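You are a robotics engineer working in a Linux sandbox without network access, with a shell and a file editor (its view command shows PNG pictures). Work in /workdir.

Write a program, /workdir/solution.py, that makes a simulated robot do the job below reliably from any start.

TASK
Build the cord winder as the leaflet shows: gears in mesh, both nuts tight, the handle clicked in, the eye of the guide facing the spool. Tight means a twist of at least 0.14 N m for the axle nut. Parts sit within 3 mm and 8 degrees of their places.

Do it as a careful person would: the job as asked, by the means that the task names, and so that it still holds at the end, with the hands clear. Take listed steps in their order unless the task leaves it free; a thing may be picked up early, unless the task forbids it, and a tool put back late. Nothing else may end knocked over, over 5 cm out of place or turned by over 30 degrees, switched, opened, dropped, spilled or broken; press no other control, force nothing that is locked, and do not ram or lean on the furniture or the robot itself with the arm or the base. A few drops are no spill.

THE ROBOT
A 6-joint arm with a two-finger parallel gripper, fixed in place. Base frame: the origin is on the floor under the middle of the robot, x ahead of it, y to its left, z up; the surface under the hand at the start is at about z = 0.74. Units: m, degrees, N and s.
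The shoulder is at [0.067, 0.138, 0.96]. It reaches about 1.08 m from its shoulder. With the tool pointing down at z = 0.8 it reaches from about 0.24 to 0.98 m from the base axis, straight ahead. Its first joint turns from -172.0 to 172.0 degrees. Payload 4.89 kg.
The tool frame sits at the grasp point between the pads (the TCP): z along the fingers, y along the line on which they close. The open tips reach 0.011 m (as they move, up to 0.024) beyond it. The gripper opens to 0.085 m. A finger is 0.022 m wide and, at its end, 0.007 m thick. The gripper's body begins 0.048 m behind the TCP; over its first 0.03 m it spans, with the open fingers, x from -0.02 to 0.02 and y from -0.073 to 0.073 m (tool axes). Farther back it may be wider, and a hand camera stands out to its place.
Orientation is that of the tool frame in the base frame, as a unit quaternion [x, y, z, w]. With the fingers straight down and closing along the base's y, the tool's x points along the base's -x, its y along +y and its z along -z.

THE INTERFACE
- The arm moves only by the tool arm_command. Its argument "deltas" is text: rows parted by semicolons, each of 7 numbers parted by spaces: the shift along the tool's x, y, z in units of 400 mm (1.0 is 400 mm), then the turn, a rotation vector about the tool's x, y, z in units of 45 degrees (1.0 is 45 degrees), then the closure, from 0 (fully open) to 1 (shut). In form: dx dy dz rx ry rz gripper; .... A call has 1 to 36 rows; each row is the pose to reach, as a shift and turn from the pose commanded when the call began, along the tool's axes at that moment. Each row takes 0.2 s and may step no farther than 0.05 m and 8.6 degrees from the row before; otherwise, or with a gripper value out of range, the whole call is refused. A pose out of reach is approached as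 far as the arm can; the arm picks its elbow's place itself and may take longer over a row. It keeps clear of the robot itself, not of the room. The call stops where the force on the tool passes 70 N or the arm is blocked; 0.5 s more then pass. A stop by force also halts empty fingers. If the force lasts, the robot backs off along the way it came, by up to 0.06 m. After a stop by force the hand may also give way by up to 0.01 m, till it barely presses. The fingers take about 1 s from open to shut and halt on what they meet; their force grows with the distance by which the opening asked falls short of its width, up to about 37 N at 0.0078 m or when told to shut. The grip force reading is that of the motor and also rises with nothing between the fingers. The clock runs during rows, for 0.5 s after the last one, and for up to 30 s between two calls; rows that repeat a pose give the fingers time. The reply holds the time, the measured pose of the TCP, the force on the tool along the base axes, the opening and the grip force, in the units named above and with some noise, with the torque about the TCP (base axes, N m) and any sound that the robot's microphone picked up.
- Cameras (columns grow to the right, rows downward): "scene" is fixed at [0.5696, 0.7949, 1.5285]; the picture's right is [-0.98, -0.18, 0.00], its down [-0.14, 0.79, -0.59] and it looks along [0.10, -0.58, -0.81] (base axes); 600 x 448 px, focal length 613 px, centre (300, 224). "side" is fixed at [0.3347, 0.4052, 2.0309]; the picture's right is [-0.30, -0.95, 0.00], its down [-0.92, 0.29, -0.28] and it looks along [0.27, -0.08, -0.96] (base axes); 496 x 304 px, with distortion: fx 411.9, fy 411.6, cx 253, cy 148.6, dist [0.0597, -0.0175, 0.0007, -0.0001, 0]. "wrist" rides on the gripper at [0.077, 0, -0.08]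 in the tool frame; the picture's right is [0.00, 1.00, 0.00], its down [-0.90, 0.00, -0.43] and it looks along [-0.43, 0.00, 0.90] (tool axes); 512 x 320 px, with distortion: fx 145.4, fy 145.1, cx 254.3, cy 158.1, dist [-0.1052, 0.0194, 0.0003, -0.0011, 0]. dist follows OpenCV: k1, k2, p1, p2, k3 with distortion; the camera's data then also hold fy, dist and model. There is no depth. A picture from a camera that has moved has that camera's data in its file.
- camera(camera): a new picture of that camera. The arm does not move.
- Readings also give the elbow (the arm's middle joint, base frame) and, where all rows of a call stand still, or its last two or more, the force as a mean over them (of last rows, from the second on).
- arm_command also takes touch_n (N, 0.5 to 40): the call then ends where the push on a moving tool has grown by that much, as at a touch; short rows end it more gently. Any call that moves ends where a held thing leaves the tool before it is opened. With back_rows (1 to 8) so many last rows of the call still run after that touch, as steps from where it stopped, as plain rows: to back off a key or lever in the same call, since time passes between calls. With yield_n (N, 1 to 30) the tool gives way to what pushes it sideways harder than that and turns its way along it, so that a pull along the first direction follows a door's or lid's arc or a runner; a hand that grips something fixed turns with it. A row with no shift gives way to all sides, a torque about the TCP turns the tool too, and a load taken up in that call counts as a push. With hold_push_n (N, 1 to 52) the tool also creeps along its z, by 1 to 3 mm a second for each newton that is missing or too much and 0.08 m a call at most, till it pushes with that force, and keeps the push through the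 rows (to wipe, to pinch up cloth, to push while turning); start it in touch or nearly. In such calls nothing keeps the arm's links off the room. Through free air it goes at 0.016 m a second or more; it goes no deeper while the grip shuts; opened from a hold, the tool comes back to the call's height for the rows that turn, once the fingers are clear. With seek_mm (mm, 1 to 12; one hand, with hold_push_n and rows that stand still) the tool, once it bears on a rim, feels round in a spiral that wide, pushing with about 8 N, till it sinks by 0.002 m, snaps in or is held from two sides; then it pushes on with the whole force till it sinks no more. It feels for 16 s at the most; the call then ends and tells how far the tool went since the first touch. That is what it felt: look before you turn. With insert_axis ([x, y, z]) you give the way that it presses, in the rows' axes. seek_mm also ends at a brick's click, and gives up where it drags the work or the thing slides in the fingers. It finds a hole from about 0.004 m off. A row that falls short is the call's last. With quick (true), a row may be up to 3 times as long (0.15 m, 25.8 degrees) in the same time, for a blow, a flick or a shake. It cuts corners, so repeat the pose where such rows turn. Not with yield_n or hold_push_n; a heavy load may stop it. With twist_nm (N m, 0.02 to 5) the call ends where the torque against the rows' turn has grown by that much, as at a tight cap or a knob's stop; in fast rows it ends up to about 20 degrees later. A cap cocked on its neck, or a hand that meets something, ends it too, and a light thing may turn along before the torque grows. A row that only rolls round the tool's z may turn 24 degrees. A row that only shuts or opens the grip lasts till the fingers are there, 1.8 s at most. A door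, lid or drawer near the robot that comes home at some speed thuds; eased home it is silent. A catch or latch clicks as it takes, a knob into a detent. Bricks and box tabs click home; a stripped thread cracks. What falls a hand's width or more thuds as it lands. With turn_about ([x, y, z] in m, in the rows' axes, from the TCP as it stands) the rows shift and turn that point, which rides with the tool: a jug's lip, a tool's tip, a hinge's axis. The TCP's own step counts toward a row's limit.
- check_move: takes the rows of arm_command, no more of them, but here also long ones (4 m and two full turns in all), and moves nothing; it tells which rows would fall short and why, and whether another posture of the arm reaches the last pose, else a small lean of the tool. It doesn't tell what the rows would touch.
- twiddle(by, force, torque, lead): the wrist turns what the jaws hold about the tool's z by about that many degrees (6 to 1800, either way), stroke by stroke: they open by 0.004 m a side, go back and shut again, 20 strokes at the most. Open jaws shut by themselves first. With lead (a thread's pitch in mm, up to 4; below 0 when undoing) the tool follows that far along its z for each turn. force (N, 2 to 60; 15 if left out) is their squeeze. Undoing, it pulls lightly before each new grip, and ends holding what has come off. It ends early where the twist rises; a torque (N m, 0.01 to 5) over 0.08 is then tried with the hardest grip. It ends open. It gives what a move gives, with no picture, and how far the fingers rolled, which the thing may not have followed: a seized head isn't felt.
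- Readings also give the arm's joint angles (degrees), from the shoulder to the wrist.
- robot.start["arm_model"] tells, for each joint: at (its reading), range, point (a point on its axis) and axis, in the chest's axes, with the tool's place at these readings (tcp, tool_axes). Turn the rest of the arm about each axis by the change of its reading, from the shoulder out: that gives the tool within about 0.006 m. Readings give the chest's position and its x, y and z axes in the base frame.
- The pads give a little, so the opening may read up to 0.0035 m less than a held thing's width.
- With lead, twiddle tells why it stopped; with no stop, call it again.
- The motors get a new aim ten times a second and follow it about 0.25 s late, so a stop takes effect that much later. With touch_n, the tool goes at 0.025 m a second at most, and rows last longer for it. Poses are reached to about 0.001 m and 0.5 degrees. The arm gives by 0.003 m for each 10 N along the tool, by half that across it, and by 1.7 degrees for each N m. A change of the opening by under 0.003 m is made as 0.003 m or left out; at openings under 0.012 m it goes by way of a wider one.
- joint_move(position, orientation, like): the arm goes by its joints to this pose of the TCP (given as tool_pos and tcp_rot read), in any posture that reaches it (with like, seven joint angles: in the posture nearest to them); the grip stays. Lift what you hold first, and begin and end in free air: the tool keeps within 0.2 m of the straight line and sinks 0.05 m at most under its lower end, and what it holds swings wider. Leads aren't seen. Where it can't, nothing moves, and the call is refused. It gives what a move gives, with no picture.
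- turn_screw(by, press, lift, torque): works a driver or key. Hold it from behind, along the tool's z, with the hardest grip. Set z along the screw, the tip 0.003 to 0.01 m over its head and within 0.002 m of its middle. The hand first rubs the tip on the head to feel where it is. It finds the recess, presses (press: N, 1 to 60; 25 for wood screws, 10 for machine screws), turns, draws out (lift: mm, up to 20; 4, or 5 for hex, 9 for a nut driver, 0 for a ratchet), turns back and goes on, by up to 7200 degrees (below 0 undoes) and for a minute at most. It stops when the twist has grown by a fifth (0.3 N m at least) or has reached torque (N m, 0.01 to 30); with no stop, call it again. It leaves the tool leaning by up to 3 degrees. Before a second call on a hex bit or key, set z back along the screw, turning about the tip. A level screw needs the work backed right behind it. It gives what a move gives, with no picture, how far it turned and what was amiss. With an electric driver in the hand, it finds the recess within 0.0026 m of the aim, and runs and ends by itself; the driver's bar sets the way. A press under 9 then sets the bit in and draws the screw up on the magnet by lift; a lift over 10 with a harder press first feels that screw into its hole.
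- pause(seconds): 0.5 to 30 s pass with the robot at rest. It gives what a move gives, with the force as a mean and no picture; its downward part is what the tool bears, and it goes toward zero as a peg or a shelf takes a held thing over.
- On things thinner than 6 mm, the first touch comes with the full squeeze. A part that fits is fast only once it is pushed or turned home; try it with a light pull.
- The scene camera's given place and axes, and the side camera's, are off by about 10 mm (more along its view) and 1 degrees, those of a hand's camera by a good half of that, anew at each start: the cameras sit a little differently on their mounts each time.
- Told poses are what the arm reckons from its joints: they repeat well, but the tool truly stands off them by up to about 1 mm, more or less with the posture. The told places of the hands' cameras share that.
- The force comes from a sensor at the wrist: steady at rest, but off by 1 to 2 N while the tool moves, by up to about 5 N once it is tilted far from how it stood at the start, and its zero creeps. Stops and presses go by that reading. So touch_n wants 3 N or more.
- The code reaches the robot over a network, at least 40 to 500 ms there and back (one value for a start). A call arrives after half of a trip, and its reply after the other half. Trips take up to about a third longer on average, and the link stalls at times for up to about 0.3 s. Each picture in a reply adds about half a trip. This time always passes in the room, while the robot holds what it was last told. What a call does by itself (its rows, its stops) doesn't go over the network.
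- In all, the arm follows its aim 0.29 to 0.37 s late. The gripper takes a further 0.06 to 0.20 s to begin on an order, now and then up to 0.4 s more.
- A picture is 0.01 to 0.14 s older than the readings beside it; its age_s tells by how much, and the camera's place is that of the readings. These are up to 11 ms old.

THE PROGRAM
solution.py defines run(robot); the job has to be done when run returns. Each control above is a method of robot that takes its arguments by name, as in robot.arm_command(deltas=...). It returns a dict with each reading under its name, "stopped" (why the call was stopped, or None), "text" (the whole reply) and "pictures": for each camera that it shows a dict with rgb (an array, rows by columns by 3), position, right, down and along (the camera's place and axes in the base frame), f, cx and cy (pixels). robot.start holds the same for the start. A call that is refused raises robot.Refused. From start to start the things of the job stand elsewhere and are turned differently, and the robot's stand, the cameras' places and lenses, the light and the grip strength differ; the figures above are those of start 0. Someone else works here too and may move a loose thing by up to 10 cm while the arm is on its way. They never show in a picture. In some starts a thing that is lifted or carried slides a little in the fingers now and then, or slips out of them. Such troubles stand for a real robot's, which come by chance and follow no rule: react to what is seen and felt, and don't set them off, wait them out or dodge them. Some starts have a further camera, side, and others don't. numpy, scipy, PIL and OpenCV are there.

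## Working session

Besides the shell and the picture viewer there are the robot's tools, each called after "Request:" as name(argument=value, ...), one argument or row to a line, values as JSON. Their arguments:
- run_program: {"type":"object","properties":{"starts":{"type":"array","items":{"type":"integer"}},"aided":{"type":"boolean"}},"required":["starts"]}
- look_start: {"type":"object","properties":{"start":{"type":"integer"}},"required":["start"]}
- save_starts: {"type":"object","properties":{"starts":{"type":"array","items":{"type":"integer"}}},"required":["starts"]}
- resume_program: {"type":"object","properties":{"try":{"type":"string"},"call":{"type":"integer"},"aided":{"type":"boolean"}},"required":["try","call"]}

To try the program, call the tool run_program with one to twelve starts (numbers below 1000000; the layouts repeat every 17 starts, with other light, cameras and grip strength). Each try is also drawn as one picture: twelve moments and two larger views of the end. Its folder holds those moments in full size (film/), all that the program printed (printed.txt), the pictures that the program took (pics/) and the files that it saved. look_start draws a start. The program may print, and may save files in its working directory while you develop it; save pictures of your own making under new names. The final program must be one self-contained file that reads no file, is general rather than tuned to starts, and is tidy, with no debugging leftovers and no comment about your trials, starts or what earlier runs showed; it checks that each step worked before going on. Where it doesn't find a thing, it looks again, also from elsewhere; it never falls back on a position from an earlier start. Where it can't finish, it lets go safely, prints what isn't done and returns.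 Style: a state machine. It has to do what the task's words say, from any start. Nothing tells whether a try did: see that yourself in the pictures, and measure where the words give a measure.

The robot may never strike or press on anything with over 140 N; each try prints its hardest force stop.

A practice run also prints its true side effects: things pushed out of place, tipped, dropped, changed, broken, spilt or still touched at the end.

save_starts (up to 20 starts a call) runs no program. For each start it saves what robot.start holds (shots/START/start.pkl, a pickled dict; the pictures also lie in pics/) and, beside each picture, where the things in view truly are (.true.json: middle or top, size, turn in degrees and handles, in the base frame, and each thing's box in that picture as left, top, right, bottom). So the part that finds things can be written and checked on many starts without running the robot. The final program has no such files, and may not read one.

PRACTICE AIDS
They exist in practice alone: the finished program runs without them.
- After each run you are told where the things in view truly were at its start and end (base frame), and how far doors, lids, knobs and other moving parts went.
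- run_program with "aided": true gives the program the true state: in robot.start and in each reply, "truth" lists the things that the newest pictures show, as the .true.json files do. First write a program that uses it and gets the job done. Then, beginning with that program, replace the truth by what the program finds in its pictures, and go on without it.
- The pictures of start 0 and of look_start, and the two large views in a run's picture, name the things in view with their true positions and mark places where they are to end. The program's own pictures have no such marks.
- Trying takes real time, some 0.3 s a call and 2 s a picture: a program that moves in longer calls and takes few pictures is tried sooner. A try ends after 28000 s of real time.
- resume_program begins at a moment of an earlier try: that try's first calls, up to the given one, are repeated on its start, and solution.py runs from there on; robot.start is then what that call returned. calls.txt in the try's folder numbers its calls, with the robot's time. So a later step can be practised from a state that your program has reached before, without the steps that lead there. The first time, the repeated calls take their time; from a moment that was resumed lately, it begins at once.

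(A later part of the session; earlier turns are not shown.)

```bash
cd /workdir; cat src/i_job.py
```

```text
# ---------------------------------------------------------------- the job

OVERVIEWS = [(0.6, 0.14, 1.06), (0.5, 0.42, 1.06), (0.55, -0.2, 1.06), (0.38, 0.14, 1.1)]
TABLE_HEIGHT = 0.74
NUT_TORQUE = 0.25
SEATED = 0.0025  # how far from its seat a part may end
SAG = 0.02       # how far a held part may slide down before it would leave the fingers
MAX_VISITS = 12  # how often one part may send the machine into the same state


class Builder:
    """The state machine. Each state is a method that returns the next state, or None at the end."""

    def __init__(self, robot):
        self.robot, self.arm = robot, Arm(robot)
        self.mount, self.cast = Pose(), np.zeros(3)
        self.bench = None
        self.grasp = None           # how the present part is held, while it is
        self.detour = False         # whether it is held only to be laid down again
        self.mirages = []           # places where a closer look did not show it
        self.stock_is_fresh = False
        self.crank_is_known = False
        self.visits = collections.Counter()
        self.parts = [
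            Part("large gear", LARGE_GEAR, SHORT_AXLE, 0.0405),
            Part("small gear", SMALL_GEAR, LONG_AXLE, 0.0745),
            Part("spool", SPOOL, LONG_AXLE + 0.010 * Z, 0.0645),
            Part("nut on the short axle", NUT, SHORT_AXLE + 0.0285 * Z, 0.012, 0.006),
            Part("nut on the long axle", NUT, LONG_AXLE + 0.0625 * Z, 0.012, 0.006),
            Part("handle", HANDLE, SHORT_AXLE + CRANK_HOLE, 0.009, 0.002, HANDLE_STAND),
            Part("guide", GUIDE, SOCKET, 0.016, stand=GUIDE_STAND)]

    @property
    def part(self):
        """The part whose turn it is."""
        return next((part for part in self.parts if not part.done), None)

    @property
    def seat(self):
        return self.bench.base(self.part.seat)

    @property
    def held(self):
        """The pose of the part in the hand."""
        return self.arm.measured @ self.grasp.tool.inverse()

    def run(self):
        state = self.calibrate
        try:
            while state:
                self.visits[self.part, state] += 1
                if self.visits[self.part, state] > MAX_VISITS:
                    raise Stuck(f"too many attempts at the {self.part.name}")
                try:
                    state = state()
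                except Dropped:
                    state = self.recover
                except Blocked:
                    state = self.back_off
        except (Stuck, self.robot.Refused) as reason:
            print(f"Stopped: {reason}.")
        self.withdraw()
        left = [part.name for part in self.parts if not part.done]
        print("Not done: " + ", ".join(left) + "." if left else "The cord winder is built.")

    # ------------------------------------------------------------ states: finding things

    def calibrate(self):
        """Finds the base, calibrates the camera on it, and maps the table."""
        for place in OVERVIEWS:
            self.arm.move(Pose(place, turn(Y, -25) @ DOWN))
            overview = self.photograph()
            match, base = find_base(overview, TABLE_HEIGHT)
            base, _, quality = calibrate([overview], base, Pose(), (8, 4, 2))
            if match > 0.18 and quality > 0.25:
                break
        else:
            raise Stuck("the winder base is nowhere to be seen")
        views = []
        for tool in survey_poses(base) + calibration_poses(base):
            self.arm.move(tool)
            views.append(self.photograph())
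        base, _, _ = calibrate(views[1:2], base, Pose(), (16, 8, 4, 2))
        base, self.mount, quality = calibrate(views, base, Pose(), (16, 8, 4, 2, 2))
        if quality < 0.33:
            return self.calibrate
        self.cast = colour_cast(views, base)
        self.arm.offset = np.mean([view.told.p - view.tool(CAMERA_PLACE) for view in views], axis=0)
        self.arm.pose = self.arm.pose.shifted(self.arm.offset)
        views = [View(view.picture, view.tool, view.opening, self.mount, self.cast) for view in views + [overview]]
        self.bench = Bench(base, self.parts)
        self.bench.map_surroundings(views)
        return self.take_stock(views)

    def survey(self):
        """Looks over the table again, from new places each time."""
        views = self.look_from(survey_poses(self.bench.board, self.visits[self.part, self.survey]))
        if not self.bench.track_base(views) and not self.bench.track_base(views[1:4], span=3):
            return self.survey
        return self.take_stock(views)

    def locate(self):
        """Measures the present part from close by."""
        part, spot = self.part, self.part.middle
        if part.kind is HANDLE and not self.crank_is_known:
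            return self.locate_crank
        views = self.look_at(part)
        part.pose, score = self.bench.explain(views, part, spot, part.pose)
        if score < CONVINCING:
            part.pose = None
            self.mirages.append(spot)
            return self.survey
        if np.linalg.norm(part.middle - spot) > 0.012:
            return self.locate
        others = [other for other in self.parts if other.pose and not other.done and other is not part]
        if not self.stock_is_fresh and any(self.bench.has_moved(views, other) for other in others
                                           if np.linalg.norm(other.pose.p - spot) < 0.18):
            return self.survey
        return self.pick

    def locate_crank(self):
        """Measures where the large gear has its hole for the handle, since it may have turned."""
        gear = self.parts[0]
        views, terrain = self.look_at(gear), self.bench.terrain(gear)
        if not self.bench.track_base(views):
            return self.survey
        pose, score = follow_upright(views, LARGE_GEAR, gear.pose, terrain)
        if score > CONVINCING:
            gear.pose, self.crank_is_known = Pose(gear.pose.p, pose.R), True
            self.part.seat = crank_seat(self.bench.base.local(pose(CRANK_HOLE)))
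        return self.locate

    # ------------------------------------------------------------ states: bringing a part to its place

    def pick(self):
        """Grips and lifts the part, if possible so that it can be mounted without another grip."""
        part, kind, arm = self.part, self.part.kind, self.arm
        room, self.stock_is_fresh = Room(self.bench, part), False
        plan, self.detour = choose_grasp(room, kind, part.pose, self.targets()), False
        if plan[0] > TIGHT:
            other = choose_grasp(room, kind, part.pose, self.resting_places())
            if other[0] + 5 + TIGHT * self.visits[part, self.set_down] < plan[0]:
                plan, self.detour = other, True
        _, grasp, part.pose = plan
        if not grasp:
            return self.survey
        tool = part.pose @ grasp.tool
        self.travel(tool @ STANDOFF, FULL_OPENING)
        seen, score = follow([self.photograph()], kind, part.pose, room.terrain, lean=0)
        if score < CONVINCING / 2 or np.linalg.norm((seen(kind.shape.middle) - part.middle)[:2]) > 0.004:
            return self.locate
        arm.grip(grasp.opening)
        arm.feel(tool)
        if arm.pose.gap(tool)[0] < 0.0025:
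            arm.grip(0)
            if -0.004 < arm.width - grasp.width < 0.002:
                off = Pose(tool.local(arm.measured.p) * [1, 0, 1])
                self.grasp = Grasp(grasp.tool @ off, grasp.width, grasp.opening)
                if not arm.feel(arm.pose.shifted(0.025 * Z), force=8):
                    return self.inspect
                self.grasp = None
            arm.grip(grasp.opening)
        arm.move(tool @ STANDOFF)
        return self.locate

    def inspect(self):
        """Looks whether the lifted part is held well enough to go on with."""
        seen = self.measure_grasp(self.photograph())
        firm = self.grasp.bite(self.part.kind) > 0.005 or self.visits[self.part, self.set_down] > 1
        return self.insert if seen and firm and not self.detour else self.set_down

    def set_down(self):
        """Lays the held part where it can be gripped better."""
        part, room = self.part, Room(self.bench, self.part)
        part.pose = best_resting_place(room, part.kind, self.grasp, self.resting_places(), self.targets()) or part.pose
        self.travel((part.pose @ self.grasp.tool).shifted((SAG + 0.02) * Z))
        drop = self.held(part.kind.shape.hull)[:, 2].min() - TABLE_HEIGHT + 0.01
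        self.arm.feel(self.arm.pose.shifted(-drop * Z), force=4)
        self.release()
        return self.locate

    def insert(self):
        """Lowers the held part onto its axle or into its hole."""
        part, arm, room = self.part, self.arm, Room(self.bench, self.part)
        target = best_target(room, self.grasp, self.targets())[1]
        if not target:
            return self.set_down
        self.travel(Pose(self.seat + (part.entry + SAG + 0.008) * Z, target.R) @ self.grasp.tool)
        view = self.photograph()
        if not self.measure_grasp(view):
            return self.set_down
        if not self.bench.track_base([view]):
            return self.survey
        part.fastened = arm.heard_snap = self.crank_is_known = False
        arm.move(Pose(self.seat + (part.entry + 0.015) * Z, target.R) @ self.grasp.tool)
        if not self.lower():
            return self.insert if self.visits[part, self.insert] % 3 else self.set_down
        if part.kind is HANDLE:
            self.square_crank()
        part.pose = self.held
        self.release()
        return self.verify

    # ------------------------------------------------------------ states: fastening and checking

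    def verify(self):
        """Looks whether the part stands over its seat."""
        part, kind = self.part, self.part.kind
        upright = part.pose.tilted_to(0, np.zeros(3)).R
        part.pose = Pose(self.seat + part.travel * Z, upright)
        views = self.look_at(part, margin=0.01)
        self.bench.track_base(views)
        part.pose, score = follow_upright(views, kind, Pose(self.seat + part.travel * Z, upright),
                                          self.bench.terrain(part), rises=(0, 0.009))
        if score < CONVINCING / 2 or np.linalg.norm((part.pose.p - self.seat)[:2]) > 0.004:
            return self.locate
        return self.gauge

    def gauge(self):
        """Feels with the fingertips how high the part stands over its seat."""
        part, arm = self.part, self.arm
        top = self.seat[2] + part.kind.height + tip_reach(part.kind.straddle)
        self.hover(np.r_[self.seat[:2], top + min(part.entry, 0.012) + 0.006], part.kind.straddle)
        touched = arm.feel(arm.pose.shifted((top - 0.006 - arm.pose.p[2]) * Z), force=4)
        rise = arm.measured.p[2] - top
        part.pose = Pose(self.seat + rise * Z, part.pose.R)
        on_its_way = touched and -SEATED < rise < part.entry - 0.001
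        if on_its_way and part.kind is HANDLE and not part.fastened:
            return self.press
        arm.move(arm.pose.shifted(0.025 * Z))
        if on_its_way and rise < SEATED and (part.fastened or part.kind is not NUT):
            return self.advance
        return self.tighten if on_its_way and part.kind is NUT else self.locate

    def tighten(self):
        """Screws the nut down until it resists with the wanted torque. One that binds early is eased first."""
        part, arm = self.part, self.arm
        place, opening = part.pose.p + (tip_reach(NUT.width) + 0.0015) * Z, NUT.width + 0.01
        self.hover(place + 0.02 * Z, opening)
        if not arm.feel(Pose(place, arm.pose.R)):
            if part.fastened:
                arm.screw(-360, 2 * NUT_TORQUE)
            turns = (part.pose.p[2] - self.seat[2]) / MM
            part.fastened = any(arm.screw(1000, NUT_TORQUE) for _ in range(int(max(turns, 0) / 2.5) + 1))
            arm.grip(opening)
        arm.move(arm.pose.shifted(0.025 * Z))
        return self.gauge if part.fastened else self.verify

    def press(self):
        """Presses on the handle with the closed fingertips, harder each time, until it clicks in."""
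        for force in (25, 38, 52):
            if not self.arm.heard_snap:
                self.arm.push(force, rows=10)
        self.arm.move(self.arm.pose.shifted(0.015 * Z))
        self.part.fastened = self.arm.heard_snap or self.visits[self.part, self.press] > 2
        return self.gauge if self.part.fastened else self.verify

    def advance(self):
        print(f"The {self.part.name} is in place.")
        self.part.done, self.mirages = True, []
        return self.part and (self.locate if self.part.pose else self.survey)

    # ------------------------------------------------------------ states: mishaps

    def recover(self):
        """The part has slipped out of the fingers: back to where it lay, into its place, or elsewhere."""
        part, arm = self.part, self.arm
        print(f"The {part.name} slipped out of the fingers.")
        self.grasp = None
        arm.move(arm.pose.shifted(0.04 * Z), stride=0.02)
        for place, state in ((self.seat, self.verify), (part.middle, self.locate)):
            if np.linalg.norm((arm.pose.p - place)[:2]) < 0.035:
                return state
        return self.survey

    def back_off(self):
        print("The hand met something on its way.")
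        self.arm.move(self.arm.pose.shifted(0.06 * Z), stride=0.02)
        return self.survey

    # ------------------------------------------------------------ looking

    def photograph(self):
        self.arm.settle()
        picture = self.robot.camera(camera="wrist")["pictures"]["wrist"]
        return View(picture, self.arm.measured, self.arm.width, self.mount, self.cast)

    def look_from(self, tools):
        views = []
        for tool in tools:
            self.travel(tool, None if self.grasp else FULL_OPENING)
            views.append(self.photograph())
        return views

    def look_at(self, part, margin=0.0):
        top = part.pose(part.kind.shape.hull)[:, 2].max() + margin
        tools = Room(self.bench, part).viewpoints(part.middle, top, self.arm.pose)
        if len(tools) < 2:
            raise Stuck(f"there is no room to look at the {part.name}")
        return self.look_from(tools)

    def take_stock(self, views):
        """Updates all loose parts, the tall ones first since they hide the others."""
        for part in sorted(self.parts, key=lambda part: (part.kind is HANDLE, -part.kind.height, part is self.part)):
            if not part.done and not (self.grasp and part is self.part):
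                part.pose = self.bench.find(views, part, self.mirages if part is self.part else ())
        self.stock_is_fresh = True
        return self.inspect if self.grasp else self.locate if self.part.pose else self.survey

    def measure_grasp(self, view):
        """Updates where the held part is in the hand, for it may have slid. Returns whether it was seen."""
        if self.arm.width < self.grasp.width / 2:
            raise Dropped
        pose, score = follow_held(view, self.part.kind, self.held, self.bench.terrain(self.part))
        if score > CONVINCING / 2:
            self.grasp.tool = pose.inverse() @ view.tool
        self.part.pose = self.held
        return score > CONVINCING / 2

    # ------------------------------------------------------------ moving

    def targets(self):
        """The (cost, pose) choices for setting the present part into the winder."""
        part, base = self.part, self.bench.base
        spins = np.arange(-180, 180, part.kind.period or 15)
        costs = np.abs(spins) / 10 * (part.kind is LARGE_GEAR)  # the leaflet shows its hole away from the spool
        if part.kind is SMALL_GEAR:
            spins = spins + SMALL_GEAR.period / 2 - heading(self.parts[0].pose.R[:, 0] @ base.R) * 26 / 12
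        choices = [(cost, base @ Pose(part.seat + part.travel * Z, turn(Z, spin))) for cost, spin in zip(costs, spins)]
        return sorted(choices, key=lambda choice: choice[0])

    def resting_places(self):
        """The (cost, pose) choices for laying the present part aside."""
        part, kind, places = self.part, self.part.kind, []
        if part.stand is not None:
            places = [(2, self.bench.board @ Pose(part.stand, turn(Z, spin))) for spin in range(0, 360, 90)]
        for tilt, spot in itertools.product(kind.rests[bool(places):], self.bench.free_spots(part, part.middle)):
            for R in (turn(Z, spin) @ part.pose.tilted_to(tilt, kind.shape.middle).R for spin in range(0, 360, 45)):
                foot = spot - R @ kind.shape.middle * [1, 1, 0] + (0.001 - (kind.shape.hull @ R[2]).min()) * Z
                places.append((5 * np.linalg.norm(spot - part.middle), Pose(foot, R)))
        return sorted(places, key=lambda choice: choice[0])

    def travel(self, target, opening=None):
        """Goes up, over everything on the way, and carefully down to a pose."""
        arm = self.arm
        opening = arm.opening if opening is None else opening
        load = [hand_skin(round(width, 3)) for width in (arm.width, arm.width if self.grasp else opening)]
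        if self.grasp:
            load += [self.grasp.tool.local(self.part.kind.shape.hull) - SAG * Z @ pose.R for pose in (arm.pose, target)]
        level = Room(self.bench, self.part if self.grasp else None).cruising_level(arm.pose, target, np.vstack(load))
        up, over = (pose.shifted((level - pose.p[2]) * Z) if level > pose.p[2] + 0.002 else pose
                    for pose in (arm.pose, target))
        if up is not arm.pose and arm.move(up, stride=0.025):
            raise Blocked
        arm.opening = opening
        if arm.move(over) or over is not target and arm.feel(target, force=8):
            raise Blocked

    def hover(self, place, opening):
        """Brings the empty fingers over a place, pointing down and turned so that they have room."""
        room, present = Room(self.bench, self.part), roll_of(self.arm.pose)
        roll = min(range(-90, 91, 15), key=lambda roll: abs(roll - present) / 500
                   + room.cost(tool_pose(place - 0.02 * Z, -Z, roll), opening))
        self.travel(tool_pose(place, -Z, roll))
        self.arm.grip(opening)

    def lower(self):
        """Lowers the held part, feeling for the way in if it lands early. Returns whether it went in."""
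        part, arm = self.part, self.arm
        bottom = self.seat[2] + part.travel

        def sink():
            arm.feel(arm.pose.shifted((bottom - 0.005 - self.held.p[2]) * Z))
            return self.held.p[2] < bottom + 0.003

        for _ in range(3):
            if sink():
                return True
            self.measure_grasp(self.photograph())
            level = self.held.p[2]
            if level < bottom + 0.003:
                return True
            if part.kind is SMALL_GEAR and level < bottom + 0.014:
                for spin in (5, -10, 15, -20):  # tooth on tooth
                    arm.move(arm.pose.shifted(0.002 * Z).turned(turn(Z, spin), self.seat))
                    if sink():
                        return True
            else:
                arm.push(10, rows=3, seek_mm=4)
            if self.held.p[2] > level - 0.0015:
                break
        return False

    def square_crank(self):
        """Turns the gears by the handle until it stands away from the spool, as in the leaflet."""
        base = self.bench.base
        self.part.seat = SHORT_AXLE + CRANK_HOLE
        angle = wrap(heading(base.local(self.held.p) - SHORT_AXLE) - 180)
        if abs(angle) > 3:
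            for left in np.linspace(angle, 0, int(abs(angle) / 10) + 2)[1:]:
                shift = base(SHORT_AXLE + turn(Z, left) @ CRANK_HOLE) - self.held.p
                self.arm.feel(self.arm.pose.shifted(shift * [1, 1, 0]), force=10)

    def release(self):
        opening, self.grasp = self.grasp.opening, None
        self.arm.grip(opening)
        self.arm.move(self.arm.pose @ STANDOFF, stride=0.015)

    def withdraw(self):
        """Lays down whatever is held, and lifts the hand clear."""
        try:
            if self.grasp:
                self.set_down()
        except (Dropped, Blocked, self.robot.Refused):
            self.arm.grip(FULL_OPENING)
        self.arm.move(self.arm.pose.shifted(0.08 * Z))


def run(robot):
    cv2.setNumThreads(1)
    Builder(robot).run()
```

```bash
cd /workdir; cat src/g_arm.py; cat dev/wrap.py; cat dev/show.sh
```

```text
# ---------------------------------------------------------------- the arm

MAX_ROLL = 160
MAX_TILT = 56
MAX_STRETCH = 0.81
SHOULDER = np.array([0.06, 0, 0.96])  # where the axes of the first two joints cross
HAND_LENGTH, WRIST_LENGTH, WRIST_OFFSET = 0.242, 0.1, 0.134


class Dropped(Exception):
    """The held part has left the fingers."""


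class Blocked(Exception):
    """The hand met something that was not known to be there."""


class Stuck(Exception):
    """The job cannot go on."""


def wrist_axes(p, pointing):
    """The tool's axes at this place and direction when the last joint is at zero."""
    wrist = p - HAND_LENGTH * pointing - SHOULDER
    sideways = turn(Z, heading(wrist) - np.degrees(WRIST_OFFSET / np.hypot(*wrist[:2]))) @ Y
    x = unit(np.cross(sideways, pointing))
    return np.column_stack([x, np.cross(pointing, x), pointing])


def tool_pose(p, pointing, roll):
    return Pose(p, wrist_axes(p, pointing) @ turn(Z, roll))


def roll_of(pose):
    """About the angle of the last joint at a pose of the tool."""
    return heading(pose.R[:, 0] @ wrist_axes(pose.p, pose.axis))


def stretch(wrist):
    """How far upper arm and forearm must span for the tool to stand so, with the last joint at zero."""
    return np.sqrt(np.sum((wrist([WRIST_LENGTH, 0, -HAND_LENGTH]) - SHOULDER) ** 2) - WRIST_OFFSET ** 2)


def between(start, end, count):
    """Poses on the straight way to the end, turning so that the last joint stays in its range."""
    first, last = roll_of(start), roll_of(end)
    return [tool_pose(start.p + share * (end.p - start.p), unit(start.axis + share * (end.axis - start.axis)),
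                      first + share * (last - first)) for share in np.arange(1, count + 1) / count]


class Arm:
    """Moves the tool to poses in the base frame, and keeps track of the commanded pose."""

    def __init__(self, robot):
        self.robot, self.offset, self.opening = robot, np.zeros(3), FULL_OPENING
        self.heard_snap = False
        self.settle()
        self.pose = self.measured

    def settle(self):
        self.reply = self.robot.pause(seconds=0.5)

    @property
    def measured(self):
        return Pose(self.reply["tool_pos"] + self.offset, Rotation.from_quat(self.reply["tcp_rot"]).as_matrix())

    @property
    def width(self):
        return self.reply["gripper_width"]

    def send(self, poses, **options):
        """One call of arm_command. Returns why it stopped early, or None."""
        start, rows = self.pose, []
        for pose in poses:
            step = start.inverse() @ pose
            row = (*step.p / 0.4, *Rotation.from_matrix(step.R).as_rotvec(degrees=True) / 45,
                   1 - self.opening / FULL_OPENING)
            rows.append(" ".join(f"{value:.6f}" for value in row))
        self.reply = self.robot.arm_command(deltas="; ".join(rows), **options)
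        stopped = self.reply["stopped"]
        self.heard_snap |= "snap" in self.reply["text"].partition("heard:")[2]
        if stopped and "as was asked" in stopped:
            way = unit(poses[-1].p - ([start] + poses)[-2].p)
            self.pose = poses[-1].shifted(way * (way @ (self.measured.p - poses[-1].p)))
        else:
            self.pose = poses[-1].toward(self.measured, 1 if stopped or "hold_push_n" in options else 0.15)
        if np.any(np.greater(self.pose.gap(self.measured), (0.0013, 0.8))):
            self.pose = self.measured
        if stopped and "left the tool" in stopped:
            raise Dropped
        return stopped

    def move(self, target, stride=0.04, **options):
        """Goes straight to a pose. Returns why it stopped early, or None."""
        probe = [self.pose] + between(self.pose, target, 8)
        distance, angle = 8 * np.max([a.gap(b) for a, b in zip(probe, probe[1:])], axis=0)
        poses = between(self.pose, target, int(max(distance / stride, angle / 8)) + 1)
        for first in range(0, len(poses), 36):
            stopped = self.send(poses[first:first + 36], **options)
            if stopped:
                return stopped
        return None

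    def feel(self, target, force=5):
        """Goes slowly toward a pose until something is touched. Returns whether it was."""
        return bool(self.move(target, stride=0.004, touch_n=force))

    def grip(self, opening):
        self.opening = min(opening, FULL_OPENING)
        self.send([self.pose])

    def push(self, force, rows=6, **options):
        """Presses straight down for a moment, then takes the load off."""
        self.send([self.pose] * rows, hold_push_n=force, insert_axis=(-Z @ self.pose.R).tolist(), **options)
        self.move(self.pose.shifted(0.0001 * max(self.reply["force"][2], 0) * Z), stride=0.004)

    def screw(self, degrees, torque):
        """Turns a nut with a pitch of one millimetre. Returns whether the torque was reached."""
        self.reply = self.robot.twiddle(by=degrees, lead=1.0 if degrees > 0 else -1.0, torque=torque)
        self.pose, self.opening = self.measured, min(self.width, FULL_OPENING)
        return "rose to the torque" in (self.reply["stopped"] or "")




# ================= development wrapper =================
import pickle, time, traceback, re
_out = open("out.txt", "w", buffering=1)
_pics = open("pics.pkl", "wb")
_KD = {'large gear': LARGE_GEAR, 'small gear': SMALL_GEAR, 'cord spool': SPOOL, 'axle nut': NUT, 'crank handle': HANDLE, 'cord guide': GUIDE}
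np.set_printoptions(precision=1, suppress=True, linewidth=200)
def _log(*a): print(*a, file=_out)
class _Robot:
    def __init__(s, r):
        s.r, s.Refused, s.start, s.n, s.t, s.truth, s.npic, s.J = r, r.Refused, r.start, 0, 0.0, [], 0, None
    def __getattr__(s, name):
        def call(**k):
            rep = getattr(s.r, name)(**k); s.n += 1
            if rep.get('truth'): s.truth = rep['truth']
            if name in ('camera', 'pause'):
                return rep
            s.t = rep.get('time', s.t)
            kk = {a: (len(b.split(';')) if a == 'deltas' else np.round(b, 2).tolist()) for a, b in k.items()}
            if 'tool_pos' in rep:
                p = np.array(rep['tool_pos']); J = s.J
                P = Pose(p, Rotation.from_quat(rep['tcp_rot']).as_matrix())
                if J and J.bench: p = J.bench.base.local(p + J.arm.offset)
                known = ('time', 'tool_pos', 'tcp_rot', 'force', 'torque', 'gripper_width', 'finger_force', 'joint', 'elbow', 'chest', 'mean')
                extra = ' / '.join(l for l in rep['text'].split('\n') if l.strip() and not l.startswith(known))
                _log(f"   #{s.n} t{s.t:.0f} {name[:4]} {' '.join(f'{a[:6]}={b}' for a, b in kk.items())} p{p * 1e3} tilt{180 - P.tilt:.0f} roll{roll_of(P):.0f} F{np.array(rep['force'])} w{rep['gripper_width'] * 1e3:.1f} g{rep['finger_force']:.0f} {extra[:260]}")
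            return rep
        return call
def _err(J, R, part, pose):
    k = part.kind; T = [t for t in R.truth if _KD.get(t['name']) is k]
    if pose is None: return 'None'
    c = pose((k.shape.points.min(0) + k.shape.points.max(0)) / 2)
    txt = f"at{J.bench.base.local(pose.p) * 1e3} tilt{pose.tilt:.0f}"
    if T:
        t = min(T, key=lambda t: np.linalg.norm(t['centre'] - c)); txt += f" err{(c - t['centre']) @ J.bench.base.R * 1e3} ttilt{t.get('tilt', 0)}"
    return txt
def _pp(p): return None if p is None else (p.p, p.R)
def run(robot):
    cv2.setNumThreads(1)
    R = _Robot(robot); J = Builder(R); R.J = J; cur = ['']
    def wrap_state(name):
        f = getattr(J, name)
        def g():
            part = J.part; t0 = time.process_time(); cur[0] = name
            _log(f"STATE {name} [{part and part.name}] call {R.n} t{R.t:.0f} pic {R.npic}")
            try: return f()
            finally:
                if part and J.bench: _log(f"  END {name} cpu{time.process_time() - t0:.1f} {_err(J, R, part, part.pose)}")
                if name in ('survey', 'calibrate') and J.bench:
                    for p in J.parts:
                        if not p.done: _log('      ', p.name, _err(J, R, p, p.pose))
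        setattr(J, name, g)
    for n in 'calibrate survey locate pick set_down insert verify tighten press advance recover inspect gauge back_off locate_crank'.split():
        if hasattr(J, n): wrap_state(n)
    ph = J.photograph
    def photo():
        v = ph(); R.npic += 1
        pickle.dump(dict(state=cur[0], part=J.part and J.part.name, picture=v.picture, tool=_pp(v.tool), opening=v.opening, truth=R.truth, mount=_pp(J.mount), cast=J.cast,
                         base=_pp(J.bench and J.bench.board), moved=_pp(J.bench and J.bench.base), parts=[(_pp(p.pose), p.done, p.seat) for p in J.parts], grasp=J.grasp and (_pp(J.grasp.tool), J.grasp.width, J.grasp.opening), call=R.n), _pics); _pics.flush()
        return v
    J.photograph = photo
    mg = J.measure_grasp
    def meas(room):
        g0 = J.grasp.tool; r = mg(room); a, b = J.arm.measured @ g0.inverse(), J.arm.measured @ J.grasp.tool.inverse()
        _log(f"  INHAND {r} change{(b.p - a.p) @ J.bench.base.R * 1e3} {a.gap(b)[1]:.1f}deg before: {_err(J, R, J.part, a)} after: {_err(J, R, J.part, b)}")
        return r
    J.measure_grasp = meas
    tb = Bench.track_base
    def track(b, views, span=0):
        old = b.base; r = tb(b, views, span)
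        if b.base is not old or not r: _log(f"  NOTE base seen={r} now{b.board.local(b.base.p) * 1e3} {heading(b.base.R[:, 0] @ b.board.R):.2f}", [(t['centre'], t['yaw']) for t in R.truth if t['name'] == 'winder base'])
        return r
    Bench.track_base = track
    try: J.run()
    except Exception:
        _log(traceback.format_exc()); raise
    _log('FINISHED', [p.name for p in J.parts if not p.done], 't', R.t, 'cpu', round(time.process_time()), 'MB', __import__('resource').getrusage(0).ru_maxrss // 1024)
#!/bin/bash
# show.sh dir [from-line] [to-line]: states and contact calls
sed -n "${2:-1},${3:-\$}p" /workdir/runs/$1/out.txt | grep -E "STATE|END|INHAND|touch_|hold_p|twid|stopped|Trace|Error|FINISHED|^       |sound|NOTE" | sed -e 's/the force on the tool changed by as much as was asked; the commanded pose now lies on the row.s line, as far along as the tool got/TOUCH/' -e 's/  */ /g' | awk '/^STATE/{s=$0; printf "\n%s", s; next} /^ END/{sub(/END [a-z_]*/,"=>"); printf "%s", $0; next} {printf "\n  %s", $0}' | cut -c1-${W:-330}; echo
```

```bash
cd /workdir; W=230 dev/show.sh 012_start56 | sed -n '/spool is in place/,$p' | head -150
```

```text
(no output)
```

```bash
cd /workdir; W=250 dev/show.sh 012_start56 | sed -n '/nut on the short/,$p' | head -90
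```

```text
   nut on the short axle at[298.4 -22. -15.7] tilt0 err[-0.5 -0.5 1.2] ttilt0
   nut on the long axle at[-31.3 120.3 -16.4] tilt0 err[-0.2 0.1 0.5] ttilt0
   handle at[-372.6 -86.7 -16.6] tilt90 err[-0.2 -0.5 0.3] ttilt90
   guide at[268.9 79.8 -15.4] tilt0 err[-1. -0.6 1.6] ttilt0
STATE locate [large gear] call 28 t36 pic 9
   #30 t69 arm_ deltas=21 touch_=8 p[-200.1 84.1 47. ] tilt0 roll35 F[ 0.1 -0.3 0.3] w85.1 g0  => cpu0.9 at[-205.2 70. -15.9] tilt0 err[-0.1 -0.2 1. ] ttilt0
STATE pick [large gear] call 35 t73 pic 11
   #41 t83 arm_ deltas=12 touch_=5 p[-205. 70.1 20.2] tilt0 roll-14 F[-0.1 0.1 0.2] w36.4 g0 
   #43 t87 arm_ deltas=7 touch_=8 p[-204.9 69.5 45.1] tilt0 roll-14 F[ 0.1 0.2 -1.6] w23.9 g36  => cpu0.6 at[-205.2 70. -15.9] tilt0 err[ -0.1 -0.2 -24. ] ttilt0
STATE inspect [large gear] call 43 t87 pic 12
   INHAND True change[-0.1 0.1 -0. ] 0.0deg before: at[-205. 69.5 8.6] tilt0 err[ 0.2 -0.6 0.5] ttilt0 after: at[-205. 69.6 8.6] tilt0 err[ 0.1 -0.5 0.5] ttilt0 => cpu0.4 at[-205. 69.6 8.6] tilt0 err[ 0.1 -0.5 0.5] ttilt0
STATE insert [large gear] call 45 t87 pic 13
   #48 t93 arm_ deltas=3 touch_=8 p[-48.6 0.1 104.1] tilt0 roll6 F[ 0. -0.1 -1.2] w23.9 g36 
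   INHAND True change[-0. 0.1 0. ] 0.0deg before: at[-48.5 0.2 67.9] tilt0 err[-0.4 0. 0.8] ttilt0 after: at[-48.5 0.3 68. ] tilt0 err[-0.4 0.1 0.9] ttilt0
   #52 t99 arm_ deltas=16 touch_=5 p[-48.2 -0.1 36.3] tilt0 roll5 F[ 0.4 0.1 -0.1] w23.9 g36 stopped in row 16: TOUCH => cpu0.4 at[-48.3 0.4 0.1] tilt0 err[-0.2 0. 1. ] ttilt0
STATE verify [large gear] call 54 t102 pic 14
   #56 t104 arm_ deltas=3 touch_=8 p[-52.8 50. 72.5] tilt0 roll0 F[0.1 0.1 0.1] w85.1 g0  => cpu1.2 at[-48.4 0.1 -0. ] tilt0 err[-0.3 -0.2 0.9] ttilt0
STATE gauge [large gear] call 61 t108 pic 16
   #63 t112 arm_ deltas=1 touch_=8 p[-47.9 0.3 69.9] tilt0 roll-45 F[0.2 0.2 0.2] w85.1 g0 
   #65 t116 arm_ deltas=7 touch_=4 p[-47.8 -0.2 51.5] tilt0 roll-45 F[ 0.2 -0.3 -0.1] w13.1 g0 stopped in row 7: TOUCH => cpu0.0 at[-48. 0. -0.1] tilt0 err[ 0.1 -0.3 0.9] ttilt0
STATE advance [large gear] call 66 t117 pic 16 => cpu0.0 at[-48. 0. -0.1] tilt0 err[ 0.1 -0.3 0.9] ttilt0
STATE locate [small gear] call 66 t117 pic 16
   #69 t121 arm_ deltas=3 touch_=8 p[133.9 104.3 81.5] tilt0 roll-69 F[ 0.1 0.2 -0.1] w85.1 g0  => cpu3.1 at[146.7 96.9 -15.5] tilt0 err[-0.1 -0.5 1.4] ttilt0
STATE survey [small gear] call 74 t124 pic 18
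   #80 t138 arm_ deltas=5 touch_=8 p[-149.8 99.6 160.2] tilt0 roll-8 F[-0.1 0.1 -0.1] w85.1 g0 
   #88 t148 arm_ deltas=10 touch_=8 p[150.3 99.3 160. ] tilt0 roll10 F[ 0.6 -0.1 0.2] w85.1 g0  => cpu1.5 at[146.8 96.9 -15. ] tilt0 err[-0. -0.4 1.9] ttilt0
   small gear at[146.8 96.9 -15. ] tilt0 err[-0. -0.4 1.9] ttilt0
   spool at[ 30.6 85.3 -16.3] tilt0 err[-0.3 0. 0.7] ttilt0
   nut on the short axle at[297.8 -22.1 -14.8] tilt0 err[-1.1 -0.6 2.2] ttilt0
   nut on the long axle at[-31.3 119.6 -15.7] tilt0 err[-0.1 -0.6 1.2] ttilt0
   handle at[-372.3 -86.5 -16.2] tilt90 err[ 0.3 -0.3 0.7] ttilt90
   guide at[269.6 79.7 -15.4] tilt0 err[-0.3 -0.7 1.5] ttilt0
STATE locate [small gear] call 94 t152 pic 23
   #96 t162 arm_ deltas=25 touch_=8 p[133.8 103.7 81.5] tilt0 roll-69 F[0.2 0. 0.2] w85.1 g0  => cpu3.8 at[146.6 97.1 -16. ] tilt0 err[-0.2 -0.2 0.9] ttilt0
STATE pick [small gear] call 101 t166 pic 25
   #107 t180 arm_ deltas=12 touch_=5 p[146.6 96.8 44.2] tilt0 roll-9 F[ 0. -0.1 0.4] w30.8 g0 
   #109 t183 arm_ deltas=7 touch_=8 p[146.7 96.4 70. ] tilt0 roll-9 F[-0.1 0. -0.4] w18.0 g36  => cpu1.0 at[146.6 97.1 -16. ] tilt0 err[ -0.2 -0.2 -25.1] ttilt0
STATE inspect [small gear] call 109 t183 pic 26
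   INHAND True change[ 0. -0.1 0.3] 0.0deg before: at[146.7 96.8 9.3] tilt0 err[-0.1 -0.6 1.2] ttilt0 after: at[146.7 96.7 9.6] tilt0 err[-0.1 -0.7 1.5] ttilt0 => cpu0.4 at[146.7 96.7 9.6] tilt0 err[-0.1 -0.7 1.5] ttilt0
STATE insert [small gear] call 111 t183 pic 27
   INHAND True change[-0. -0.2 0.2] 0.0deg before: at[ 29.3 0.3 102.5] tilt0 err[-0.4 -0. 1.4] ttilt0 after: at[ 29.3 0.1 102.6] tilt0 err[-0.5 -0.2 1.5] ttilt0
   #117 t197 arm_ deltas=24 touch_=5 p[28.4 -0.2 60.5] tilt0 roll-1 F[ 0.1 0. -0.1] w18.0 g36 stopped in row 24: TOUCH => cpu0.5 at[28.1 -0.1 0.5] tilt0 err[-0.7 -0.4 1.4] ttilt0
STATE verify [small gear] call 119 t200 pic 28 => cpu0.6 at[28.3 -0.1 0.5] tilt0 err[-0.6 -0.4 1.4] ttilt0
STATE gauge [small gear] call 125 t205 pic 30
   #127 t209 arm_ deltas=1 touch_=8 p[ 28.7 -0.3 103.5] tilt0 roll30 F[0.2 0. 0.1] w85.1 g0 
   #129 t213 arm_ deltas=6 touch_=4 p[28.6 -0.5 85.4] tilt0 roll30 F[0.3 0.3 0.3] w11.5 g0 stopped in row 6: TOUCH => cpu0.1 at[28.6 -0. -0.2] tilt0 err[-0.3 -0.3 0.8] ttilt0
STATE advance [small gear] call 130 t214 pic 30 => cpu0.0 at[28.6 -0. -0.2] tilt0 err[-0.3 -0.3 0.8] ttilt0
STATE locate [spool] call 130 t214 pic 30
   #132 t218 arm_ deltas=11 touch_=8 p[39.5 97.2 66.1] tilt0 roll35 F[0. 0.1 0.5] w84.8 g0  => cpu0.8 at[ 30.7 85.3 -16.3] tilt0 err[-0.1 0.1 0.6] ttilt0
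STATE pick [spool] call 137 t222 pic 32
   #143 t232 arm_ deltas=12 touch_=5 p[31.2 85.8 38. ] tilt0 roll-1 F[ 0.3 -0.1 0.5] w66.1 g0 
   #145 t236 arm_ deltas=7 touch_=8 p[31.1 85.5 63.2] tilt0 roll-1 F[-0.1 0.1 -0.7] w53.3 g36  => cpu0.9 at[ 30.7 85.3 -16.3] tilt0 err[ -0.1 0.1 -24.4] ttilt0
STATE inspect [spool] call 145 t236 pic 33
   INHAND True change[-0.1 0.2 -0. ] 0.0deg before: at[31.2 84.9 8.5] tilt0 err[ 0.3 -0.3 0.4] ttilt0 after: at[31.1 85.1 8.5] tilt0 err[ 0.3 -0.1 0.4] ttilt0 => cpu0.4 at[31.1 85.1 8.5] tilt0 err[ 0.3 -0.1 0.4] ttilt0
STATE insert [spool] call 147 t236 pic 34
   INHAND True change[-0. -0.1 -0.1] 0.0deg before: at[ 28.8 0. 102.3] tilt0 err[-0.1 0.6 0.2] ttilt0 after: at[ 28.8 -0.1 102.2] tilt0 err[-0.1 0.5 0.1] ttilt0
   #153 t248 arm_ deltas=22 touch_=5 p[29.1 0.7 64.1] tilt0 roll-1 F[0. 0.5 0.1] w53.3 g35 stopped in row 22: TOUCH => cpu0.4 at[29.1 0.6 9.5] tilt0 err[0.1 0.2 0.4] ttilt0
STATE verify [spool] call 155 t251 pic 35
   #157 t253 arm_ deltas=2 touch_=8 p[ 28.6 14.7 103. ] tilt0 roll0 F[ 0.4 -0.2 0.5] w84.8 g0  => cpu0.4 at[28.8 -0.2 9.4] tilt0 err[-0.1 -0.5 0.3] ttilt0
STATE gauge [spool] call 162 t259 pic 37
   #164 t267 arm_ deltas=2 touch_=8 p[28.6 -0.4 98.8] tilt0 roll60 F[ 0. -0.2 0.5] w84.8 g0 
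   #166 t271 arm_ deltas=7 touch_=4 p[28.5 -0.2 80.8] tilt0 roll60 F[0.1 0.1 0.7] w28.1 g0 stopped in row 7: TOUCH => cpu0.1 at[28.6 -0. 10.2] tilt0 err[-0.3 -0.3 1.1] ttilt0
STATE advance [spool] call 167 t272 pic 37 => cpu0.0 at[28.6 -0. 10.2] tilt0 err[-0.3 -0.3 1.1] ttilt0
STATE locate [nut on the short axle] call 167 t272 pic 37
   #169 t279 arm_ deltas=19 touch_=8 p[312.8 -22.8 30.9] tilt0 roll68 F[-0.1 0.4 0.5] w84.8 g0  => cpu0.8 at[299.1 -21.6 -16.4] tilt0 err[ 0.2 -0.1 0.5] ttilt0
STATE pick [nut on the short axle] call 174 t282 pic 39
   #180 t292 arm_ deltas=12 touch_=5 p[298.8 -21.7 9.1] tilt0 roll6 F[0.1 0. 0.5] w38.0 g0 
   #182 t296 arm_ deltas=7 touch_=8 p[299. -21.5 33.2] tilt0 roll6 F[-0.4 0.3 -0.5] w25.2 g36  => cpu0.6 at[299.1 -21.6 -16.4] tilt0 err[ 0.2 -0.1 -23.5] ttilt0
STATE inspect [nut on the short axle] call 182 t296 pic 40
   INHAND True change[ 0.5 0.9 -1. ] 0.0deg before: at[299.2 -21.4 7.6] tilt0 err[0.3 0.2 0.5] ttilt0 after: at[299.8 -20.5 6.6] tilt0 err[ 0.8 1.1 -0.5] ttilt0 => cpu0.2 at[299.8 -20.5 6.6] tilt0 err[ 0.8 1.1 -0.5] ttilt0
STATE insert [nut on the short axle] call 184 t296 pic 41
   #187 t305 arm_ deltas=9 touch_=8 p[-48.3 -1.9 95.3] tilt0 roll5 F[-0.6 0. -0.5] w25.2 g36 
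   INHAND True change[-0. 2.4 -2.6] 0.0deg before: at[-48.3 -0.5 68.6] tilt0 err[-0.2 1.3 -0.5] ttilt0 after: at[-48.3 1.9 66. ] tilt0 err[-0.2 3.7 -3.1] ttilt0
   #191 t310 arm_ deltas=7 touch_=5 p[-48.1 -4. 66.1] tilt0 roll5 F[-0.1 0.1 0.6] w25.2 g35 stopped in row 7: TOUCH => cpu0.3 at[-48.2 -0.2 36.8] tilt0 err[ 0.9 29.6 27.7] ttilt180
STATE verify [nut on the short axle] call 193 t312 pic 42
   #195 t315 arm_ deltas=5 touch_=8 p[-40.6 12.5 90.7] tilt0 roll35 F[ 0.2 -0.3 0.5] w85.1 g0  => cpu0.4 at[-48.1 -1.5 34.6] tilt0 err[ 1. 28.3 25.5] ttilt180
STATE locate [nut on the short axle] call 200 t319 pic 44
   #202 t323 arm_ deltas=3 touch_=8 p[-57.8 10. 81.4] tilt0 roll-34 F[0.2 0.6 0.4] w85.1 g0  => cpu0.5 None
STATE survey [nut on the short axle] call 207 t326 pic 46
   #213 t337 arm_ deltas=6 touch_=8 p[-149.5 100.2 160.4] tilt0 roll-8 F[0.2 0.3 0.4] w85.1 g0 
   #221 t348 arm_ deltas=10 touch_=8 p[150.1 100.2 159.4] tilt0 roll10 F[-0.2 0. 0.2] w85.1 g0  => cpu1.6 at[-51.4 -28.8 11.7] tilt8 err[-1.6 0.5 2.6] ttilt180
   nut on the short axle at[-51.4 -28.8 11.7] tilt8 err[-1.6 0.5 2.6] ttilt180
   nut on the long axle at[-31.3 119.6 -15.5] tilt0 err[-0.2 -0.6 1.4] ttilt0
   handle at[-372.7 -86.8 -16.7] tilt90 err[-0. -0.6 0.2] ttilt90
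   guide at[269.7 79.8 -15.9] tilt0 err[-0.2 -0.6 1.1] ttilt0
STATE locate [nut on the short axle] call 227 t352 pic 51
   #229 t364 arm_ deltas=30 touch_=8 p[-60.6 -17.8 59.4] tilt0 roll-34 F[-0.3 -0.1 0.4] w85.1 g0  => cpu0.9 at[-49.8 -29.8 9.5] tilt0 err[-0.7 -0. 0.5] ttilt180
STATE pick [nut on the short axle] call 234 t368 pic 53
   #240 t381 arm_ deltas=12 touch_=5 p[-51.5 -36. 35. ] tilt0 roll20 F[-0.1 -0.5 0.5] w38.0 g0 
   #242 t384 arm_ deltas=7 touch_=8 p[-51.7 -35.9 60.2] tilt0 roll20 F[-0.3 0.6 -0.6] w25.2 g36  => cpu0.6 at[-49.8 -29.8 9.5] tilt0 err[ 0.3 -0. -24.5] ttilt180
```

```bash
cd /workdir; W=330 dev/show.sh 012_start56 | sed -n '/call 234/,$p' | grep -v "touch_=8" | head -70
```

```text
STATE pick [nut on the short axle] call 234 t368 pic 53
   #240 t381 arm_ deltas=12 touch_=5 p[-51.5 -36. 35. ] tilt0 roll20 F[-0.1 -0.5 0.5] w38.0 g0 
STATE inspect [nut on the short axle] call 242 t384 pic 54
   INHAND True change[ 0.3 1.5 -1.1] 0.0deg before: at[-50.2 -29.7 34.8] tilt0 err[-0.1 -1. 0.8] ttilt180 after: at[-49.8 -28.2 33.8] tilt0 err[ 0.2 0.5 -0.3] ttilt180 => cpu0.2 at[-49.8 -28.2 33.8] tilt0 err[ 0.2 0.5 -0.3] ttilt180
STATE insert [nut on the short axle] call 244 t384 pic 55
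   INHAND True change[-0. 0.3 -0.4] 0.0deg before: at[-47.8 0.4 67.9] tilt0 err[ 0.3 1.2 -0.2] ttilt180 after: at[-47.8 0.7 67.5] tilt0 err[ 0.3 1.5 -0.6] ttilt180
   #250 t392 arm_ deltas=7 touch_=5 p[-47.8 -7. 57.3] tilt0 roll5 F[2.4 0.3 0.6] w25.2 g36  => cpu0.3 at[-47.9 1.2 30.3] tilt0 err[0.2 2. 2.2] ttilt180
STATE verify [nut on the short axle] call 252 t395 pic 56
STATE gauge [nut on the short axle] call 259 t401 pic 58
   #263 t409 arm_ deltas=6 touch_=4 p[-47.6 0.5 64.2] tilt0 roll-15 F[-0.3 0. 0.5] w13.1 g0 stopped in row 6: TOUCH => cpu0.1 at[-48. 0. 29.] tilt0 err[ 0.1 -0.2 1. ] ttilt180
STATE tighten [nut on the short axle] call 264 t410 pic 58
   #268 t415 arm_ deltas=5 touch_=5 p[-48.4 0.2 53.7] tilt0 roll-15 F[0. 0.1 0.1] w36.4 g0 
   #269 t479 twid by=1000 lead=1.0 torque=0.25 p[-48. 0.2 54.4] tilt1 roll86 F[0. 0.1 0.1] w38.9 g0 fingers rolled: 1000.0 / strokes: 7 => cpu0.2 at[-48. 0. 29.] tilt0 err[ 1.1 -0.2 1. ] ttilt180
STATE verify [nut on the short axle] call 271 t481 pic 58 => cpu0.3 at[-48.9 -0.9 33.2] tilt0 err[ 0.2 -1.1 5.1] ttilt180
STATE gauge [nut on the short axle] call 278 t488 pic 60
   #282 t495 arm_ deltas=6 touch_=4 p[-47.8 0.3 64.4] tilt0 roll0 F[-0.4 -0.1 0.4] w12.4 g0 stopped in row 6: TOUCH => cpu0.0 at[-48. 0. 29.2] tilt0 err[ 1.1 -0.2 1.2] ttilt180
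STATE tighten [nut on the short axle] call 283 t496 pic 60
   #287 t501 arm_ deltas=5 touch_=5 p[-48. 0.3 53.4] tilt0 roll-0 F[-0.1 -0.2 0.1] w36.4 g0 
   #288 t565 twid by=1000 lead=1.0 torque=0.25 p[-48.8 -0.5 54.2] tilt1 roll101 F[ 0.1 -0.1 0.2] w38.9 g0 fingers rolled: 1000.0 / strokes: 7 => cpu0.1 at[-48. 0. 29.2] tilt0 err[ 1.1 -0.2 1.2] ttilt180
STATE verify [nut on the short axle] call 290 t567 pic 60 => cpu0.3 at[-48.8 -1.2 32.9] tilt0 err[ 0.3 -1.4 4.8] ttilt180
STATE gauge [nut on the short axle] call 297 t573 pic 62
   #301 t580 arm_ deltas=6 touch_=4 p[-47.9 0.7 64.4] tilt0 roll0 F[0.3 0. 1. ] w13.7 g0 stopped in row 6: TOUCH => cpu0.0 at[-48. 0. 29.2] tilt0 err[ 1.1 -0.2 1.2] ttilt180
STATE tighten [nut on the short axle] call 302 t581 pic 62
   #306 t587 arm_ deltas=6 touch_=5 p[-47.8 0.1 53.5] tilt0 roll0 F[-0.2 -0.3 0.6] w36.4 g0 
   #307 t651 twid by=1000 lead=1.0 torque=0.25 p[-48.7 -0.5 54.6] tilt0 roll100 F[ 0. -0.3 0.5] w38.3 g0 fingers rolled: 1000.0 / strokes: 7 => cpu0.2 at[-48. 0. 29.2] tilt0 err[ 0.1 -0.2 1.2] ttilt180
STATE verify [nut on the short axle] call 309 t653 pic 62 => cpu0.4 at[-48.9 -1.2 33.1] tilt0 err[-0.7 -1.4 5. ] ttilt180
STATE gauge [nut on the short axle] call 316 t660 pic 64
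   #320 t667 arm_ deltas=7 touch_=4 p[-48.1 0.2 64.2] tilt0 roll0 F[-0.2 0. 0.4] w12.4 g0 stopped in row 7: TOUCH => cpu0.1 at[-48. 0. 29.] tilt0 err[ 0.1 -0.2 1. ] ttilt180
STATE tighten [nut on the short axle] call 321 t668 pic 64
   #325 t673 arm_ deltas=6 touch_=5 p[-48.2 0.4 53.4] tilt0 roll-0 F[-0.6 -0.1 0.1] w36.4 g0 
   #326 t738 twid by=1000 lead=1.0 torque=0.25 p[-48. 0.7 54.1] tilt1 roll101 F[-0.1 -0.2 0.1] w38.9 g0 fingers rolled: 1000.0 / strokes: 7 => cpu0.2 at[-48. 0. 29.] tilt0 err[ 0.1 -0.2 1. ] ttilt180
STATE verify [nut on the short axle] call 328 t740 pic 64 => cpu0.4 at[-48.4 -0.5 33. ] tilt0 err[-0.3 -0.7 5. ] ttilt180
STATE gauge [nut on the short axle] call 335 t746 pic 66
   #339 t754 arm_ deltas=7 touch_=4 p[-48.2 -0.1 64.2] tilt0 roll0 F[-0.4 0. 0.3] w12.8 g0 stopped in row 7: TOUCH => cpu0.1 at[-48. 0. 29.] tilt0 err[ 0.1 -0.2 1. ] ttilt180
STATE tighten [nut on the short axle] call 340 t754 pic 66
   #344 t760 arm_ deltas=5 touch_=5 p[-48.1 0. 53.1] tilt0 roll0 F[-0.3 0.1 0.6] w35.6 g0 
   #345 t824 twid by=1000 lead=1.0 torque=0.25 p[-48.5 0.2 53.6] tilt1 roll100 F[-0.8 0.3 0.2] w38.3 g0 fingers rolled: 1000.0 / strokes: 7 => cpu0.2 at[-48. 0. 29.] tilt0 err[ 0.1 -0.2 1. ] ttilt180
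STATE verify [nut on the short axle] call 347 t826 pic 66 => cpu0.4 at[-48.6 -0.4 33.1] tilt0 err[-0.5 -0.6 5. ] ttilt180
STATE gauge [nut on the short axle] call 354 t832 pic 68
   #358 t840 arm_ deltas=7 touch_=4 p[-48.2 0.5 64.2] tilt0 roll0 F[-0.5 0.1 0.5] w12.8 g0 stopped in row 7: TOUCH => cpu0.1 at[-48. 0. 29.] tilt0 err[ 0.1 -0.2 1. ] ttilt180
STATE tighten [nut on the short axle] call 359 t840 pic 68
   #363 t846 arm_ deltas=6 touch_=5 p[-48.1 0.2 53.4] tilt0 roll-0 F[-0.5 0.2 0. ] w36.7 g0 
   #364 t910 twid by=1000 lead=1.0 torque=0.25 p[-47.8 0.1 54.3] tilt1 roll101 F[-0.2 0.2 0.1] w39.2 g0 fingers rolled: 1000.0 / strokes: 7 => cpu0.2 at[-48. 0. 29.] tilt0 err[ 1.1 -0.2 1. ] ttilt180
STATE verify [nut on the short axle] call 366 t911 pic 68 => cpu0.4 at[-49. -0.5 32.7] tilt0 err[ 0.1 -0.7 4.6] ttilt180
STATE gauge [nut on the short axle] call 373 t918 pic 70
   #377 t925 arm_ deltas=6 touch_=4 p[-48.2 0.3 64.2] tilt0 roll0 F[-0.1 -0.1 0.3] w13.1 g0 stopped in row 6: TOUCH => cpu0.1 at[-48. 0. 29.] tilt0 err[ 1.1 -0.2 1. ] ttilt180
STATE tighten [nut on the short axle] call 378 t926 pic 70
   #382 t931 arm_ deltas=5 touch_=5 p[-48.3 -1. 53.3] tilt0 roll-0 F[-0.4 0.1 0. ] w36.0 g0 
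   #383 t995 twid by=1000 lead=1.0 torque=0.25 p[-48.3 -0.2 54. ] tilt1 roll100 F[-0.6 -0.4 -0.1] w38.9 g0 fingers rolled: 1000.0 / strokes: 7 => cpu0.2 at[-48. 0. 29.] tilt0 err[ 0.1 -0.2 1. ] ttilt180
STATE verify [nut on the short axle] call 385 t998 pic 70 => cpu0.4 at[-48.5 -1.2 33.2] tilt0 err[-0.4 -1.4 5.1] ttilt180
STATE gauge [nut on the short axle] call 392 t1004 pic 72
   #396 t1011 arm_ deltas=7 touch_=4 p[-47.9 0.2 64.5] tilt0 roll0 F[-0.9 0.1 0.3] w13.1 g0 stopped in row 7: TOUCH => cpu0.1 at[-48. 0. 29.3] tilt0 err[ 0.1 -0.2 1.3] ttilt180
STATE tighten [nut on the short axle] call 397 t1012 pic 72
   #401 t1017 arm_ deltas=5 touch_=5 p[-48.1 0. 54.2] tilt0 roll-0 F[-0.6 0.2 -0.3] w36.0 g0 
   #402 t1081 twid by=1000 lead=1.0 torque=0.25 p[-47.7 0.5 54.4] tilt0 roll101 F[-0.5 0.2 -0.4] w38.3 g0 fingers rolled: 1000.0 / strokes: 7 => cpu0.2 at[-48. 0. 29.3] tilt0 err[ 0.1 -1.2 1.3] ttilt180
STATE verify [nut on the short axle] call 404 t1083 pic 72 => cpu0.4 at[-48.2 -0.2 33.1] tilt0 err[-0.1 -1.4 5. ] ttilt180
STATE gauge [nut on the short axle] call 411 t1090 pic 74
   #415 t1097 arm_ deltas=6 touch_=4 p[-47.3 0.3 64.1] tilt0 roll-0 F[-0.3 0.2 -0.4] w13.1 g0 stopped in row 6: TOUCH => cpu0.1 at[-48. 0. 28.9] tilt0 err[ 0.1 -1.2 0.9] ttilt180
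STATE tighten [nut on the short axle] call 416 t1098 pic 74
   #420 t1103 arm_ deltas=5 touch_=5 p[-48.6 0.2 53.7] tilt0 roll-0 F[-0.2 -0.1 -0.4] w36.4 g0 
   #421 t1167 twid by=1000 lead=1.0 torque=0.25 p[-48.2 0.4 54.1] tilt0 roll101 F[-0.5 0. -0.4] w38.3 g0 fingers rolled: 1000.0 / strokes: 7 => cpu0.2 at[-48. 0. 28.9] tilt0 err[ 0.1 -0.2 0.9] ttilt180
STATE verify [nut on the short axle] call 423 t1169 pic 74 => cpu0.4 at[-49. -0.2 32.9] tilt0 err[-0.9 -0.5 4.8] ttilt180
STATE gauge [nut on the short axle] call 430 t1176 pic 76
   #434 t1183 arm_ deltas=6 touch_=4 p[-47.3 -0.3 64.2] tilt0 roll0 F[ 0. -0.2 -0.2] w13.1 g0 stopped in row 6: TOUCH => cpu0.1 at[-48. 0. 29.] tilt0 err[ 0.1 -1.2 1. ] ttilt180
STATE tighten [nut on the short axle] call 435 t1184 pic 76
   #439 t1189 arm_ deltas=6 touch_=5 p[-47.6 0.3 53.6] tilt0 roll-0 F[-0.5 -0.1 -0.3] w36.0 g0 
   #440 t1253 twid by=1000 lead=1.0 torque=0.25 p[-48.2 0.4 54.2] tilt1 roll100 F[-0.4 -0.5 -0.6] w39.6 g0 fingers rolled: 1000.0 / strokes: 7 => cpu0.2 at[-48. 0. 29.] tilt0 err[ 0.1 -0.2 1. ] ttilt180
STATE verify [nut on the short axle] call 442 t1256 pic 76 => cpu0.3 at[-48.7 -0.8 32.9] tilt0 err[-0.6 -1. 4.8] ttilt180
STATE gauge [nut on the short axle] call 449 t1262 pic 78
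   #453 t1269 arm_ deltas=7 touch_=4 p[-48.1 0.6 64.2] tilt0 roll-0 F[-0.6 -0.8 -0.1] w13.1 g0 stopped in row 7: TOUCH => cpu0.1 at[-48. 0. 29.] tilt0 err[ 0.1 -0.2 1. ] ttilt180
```

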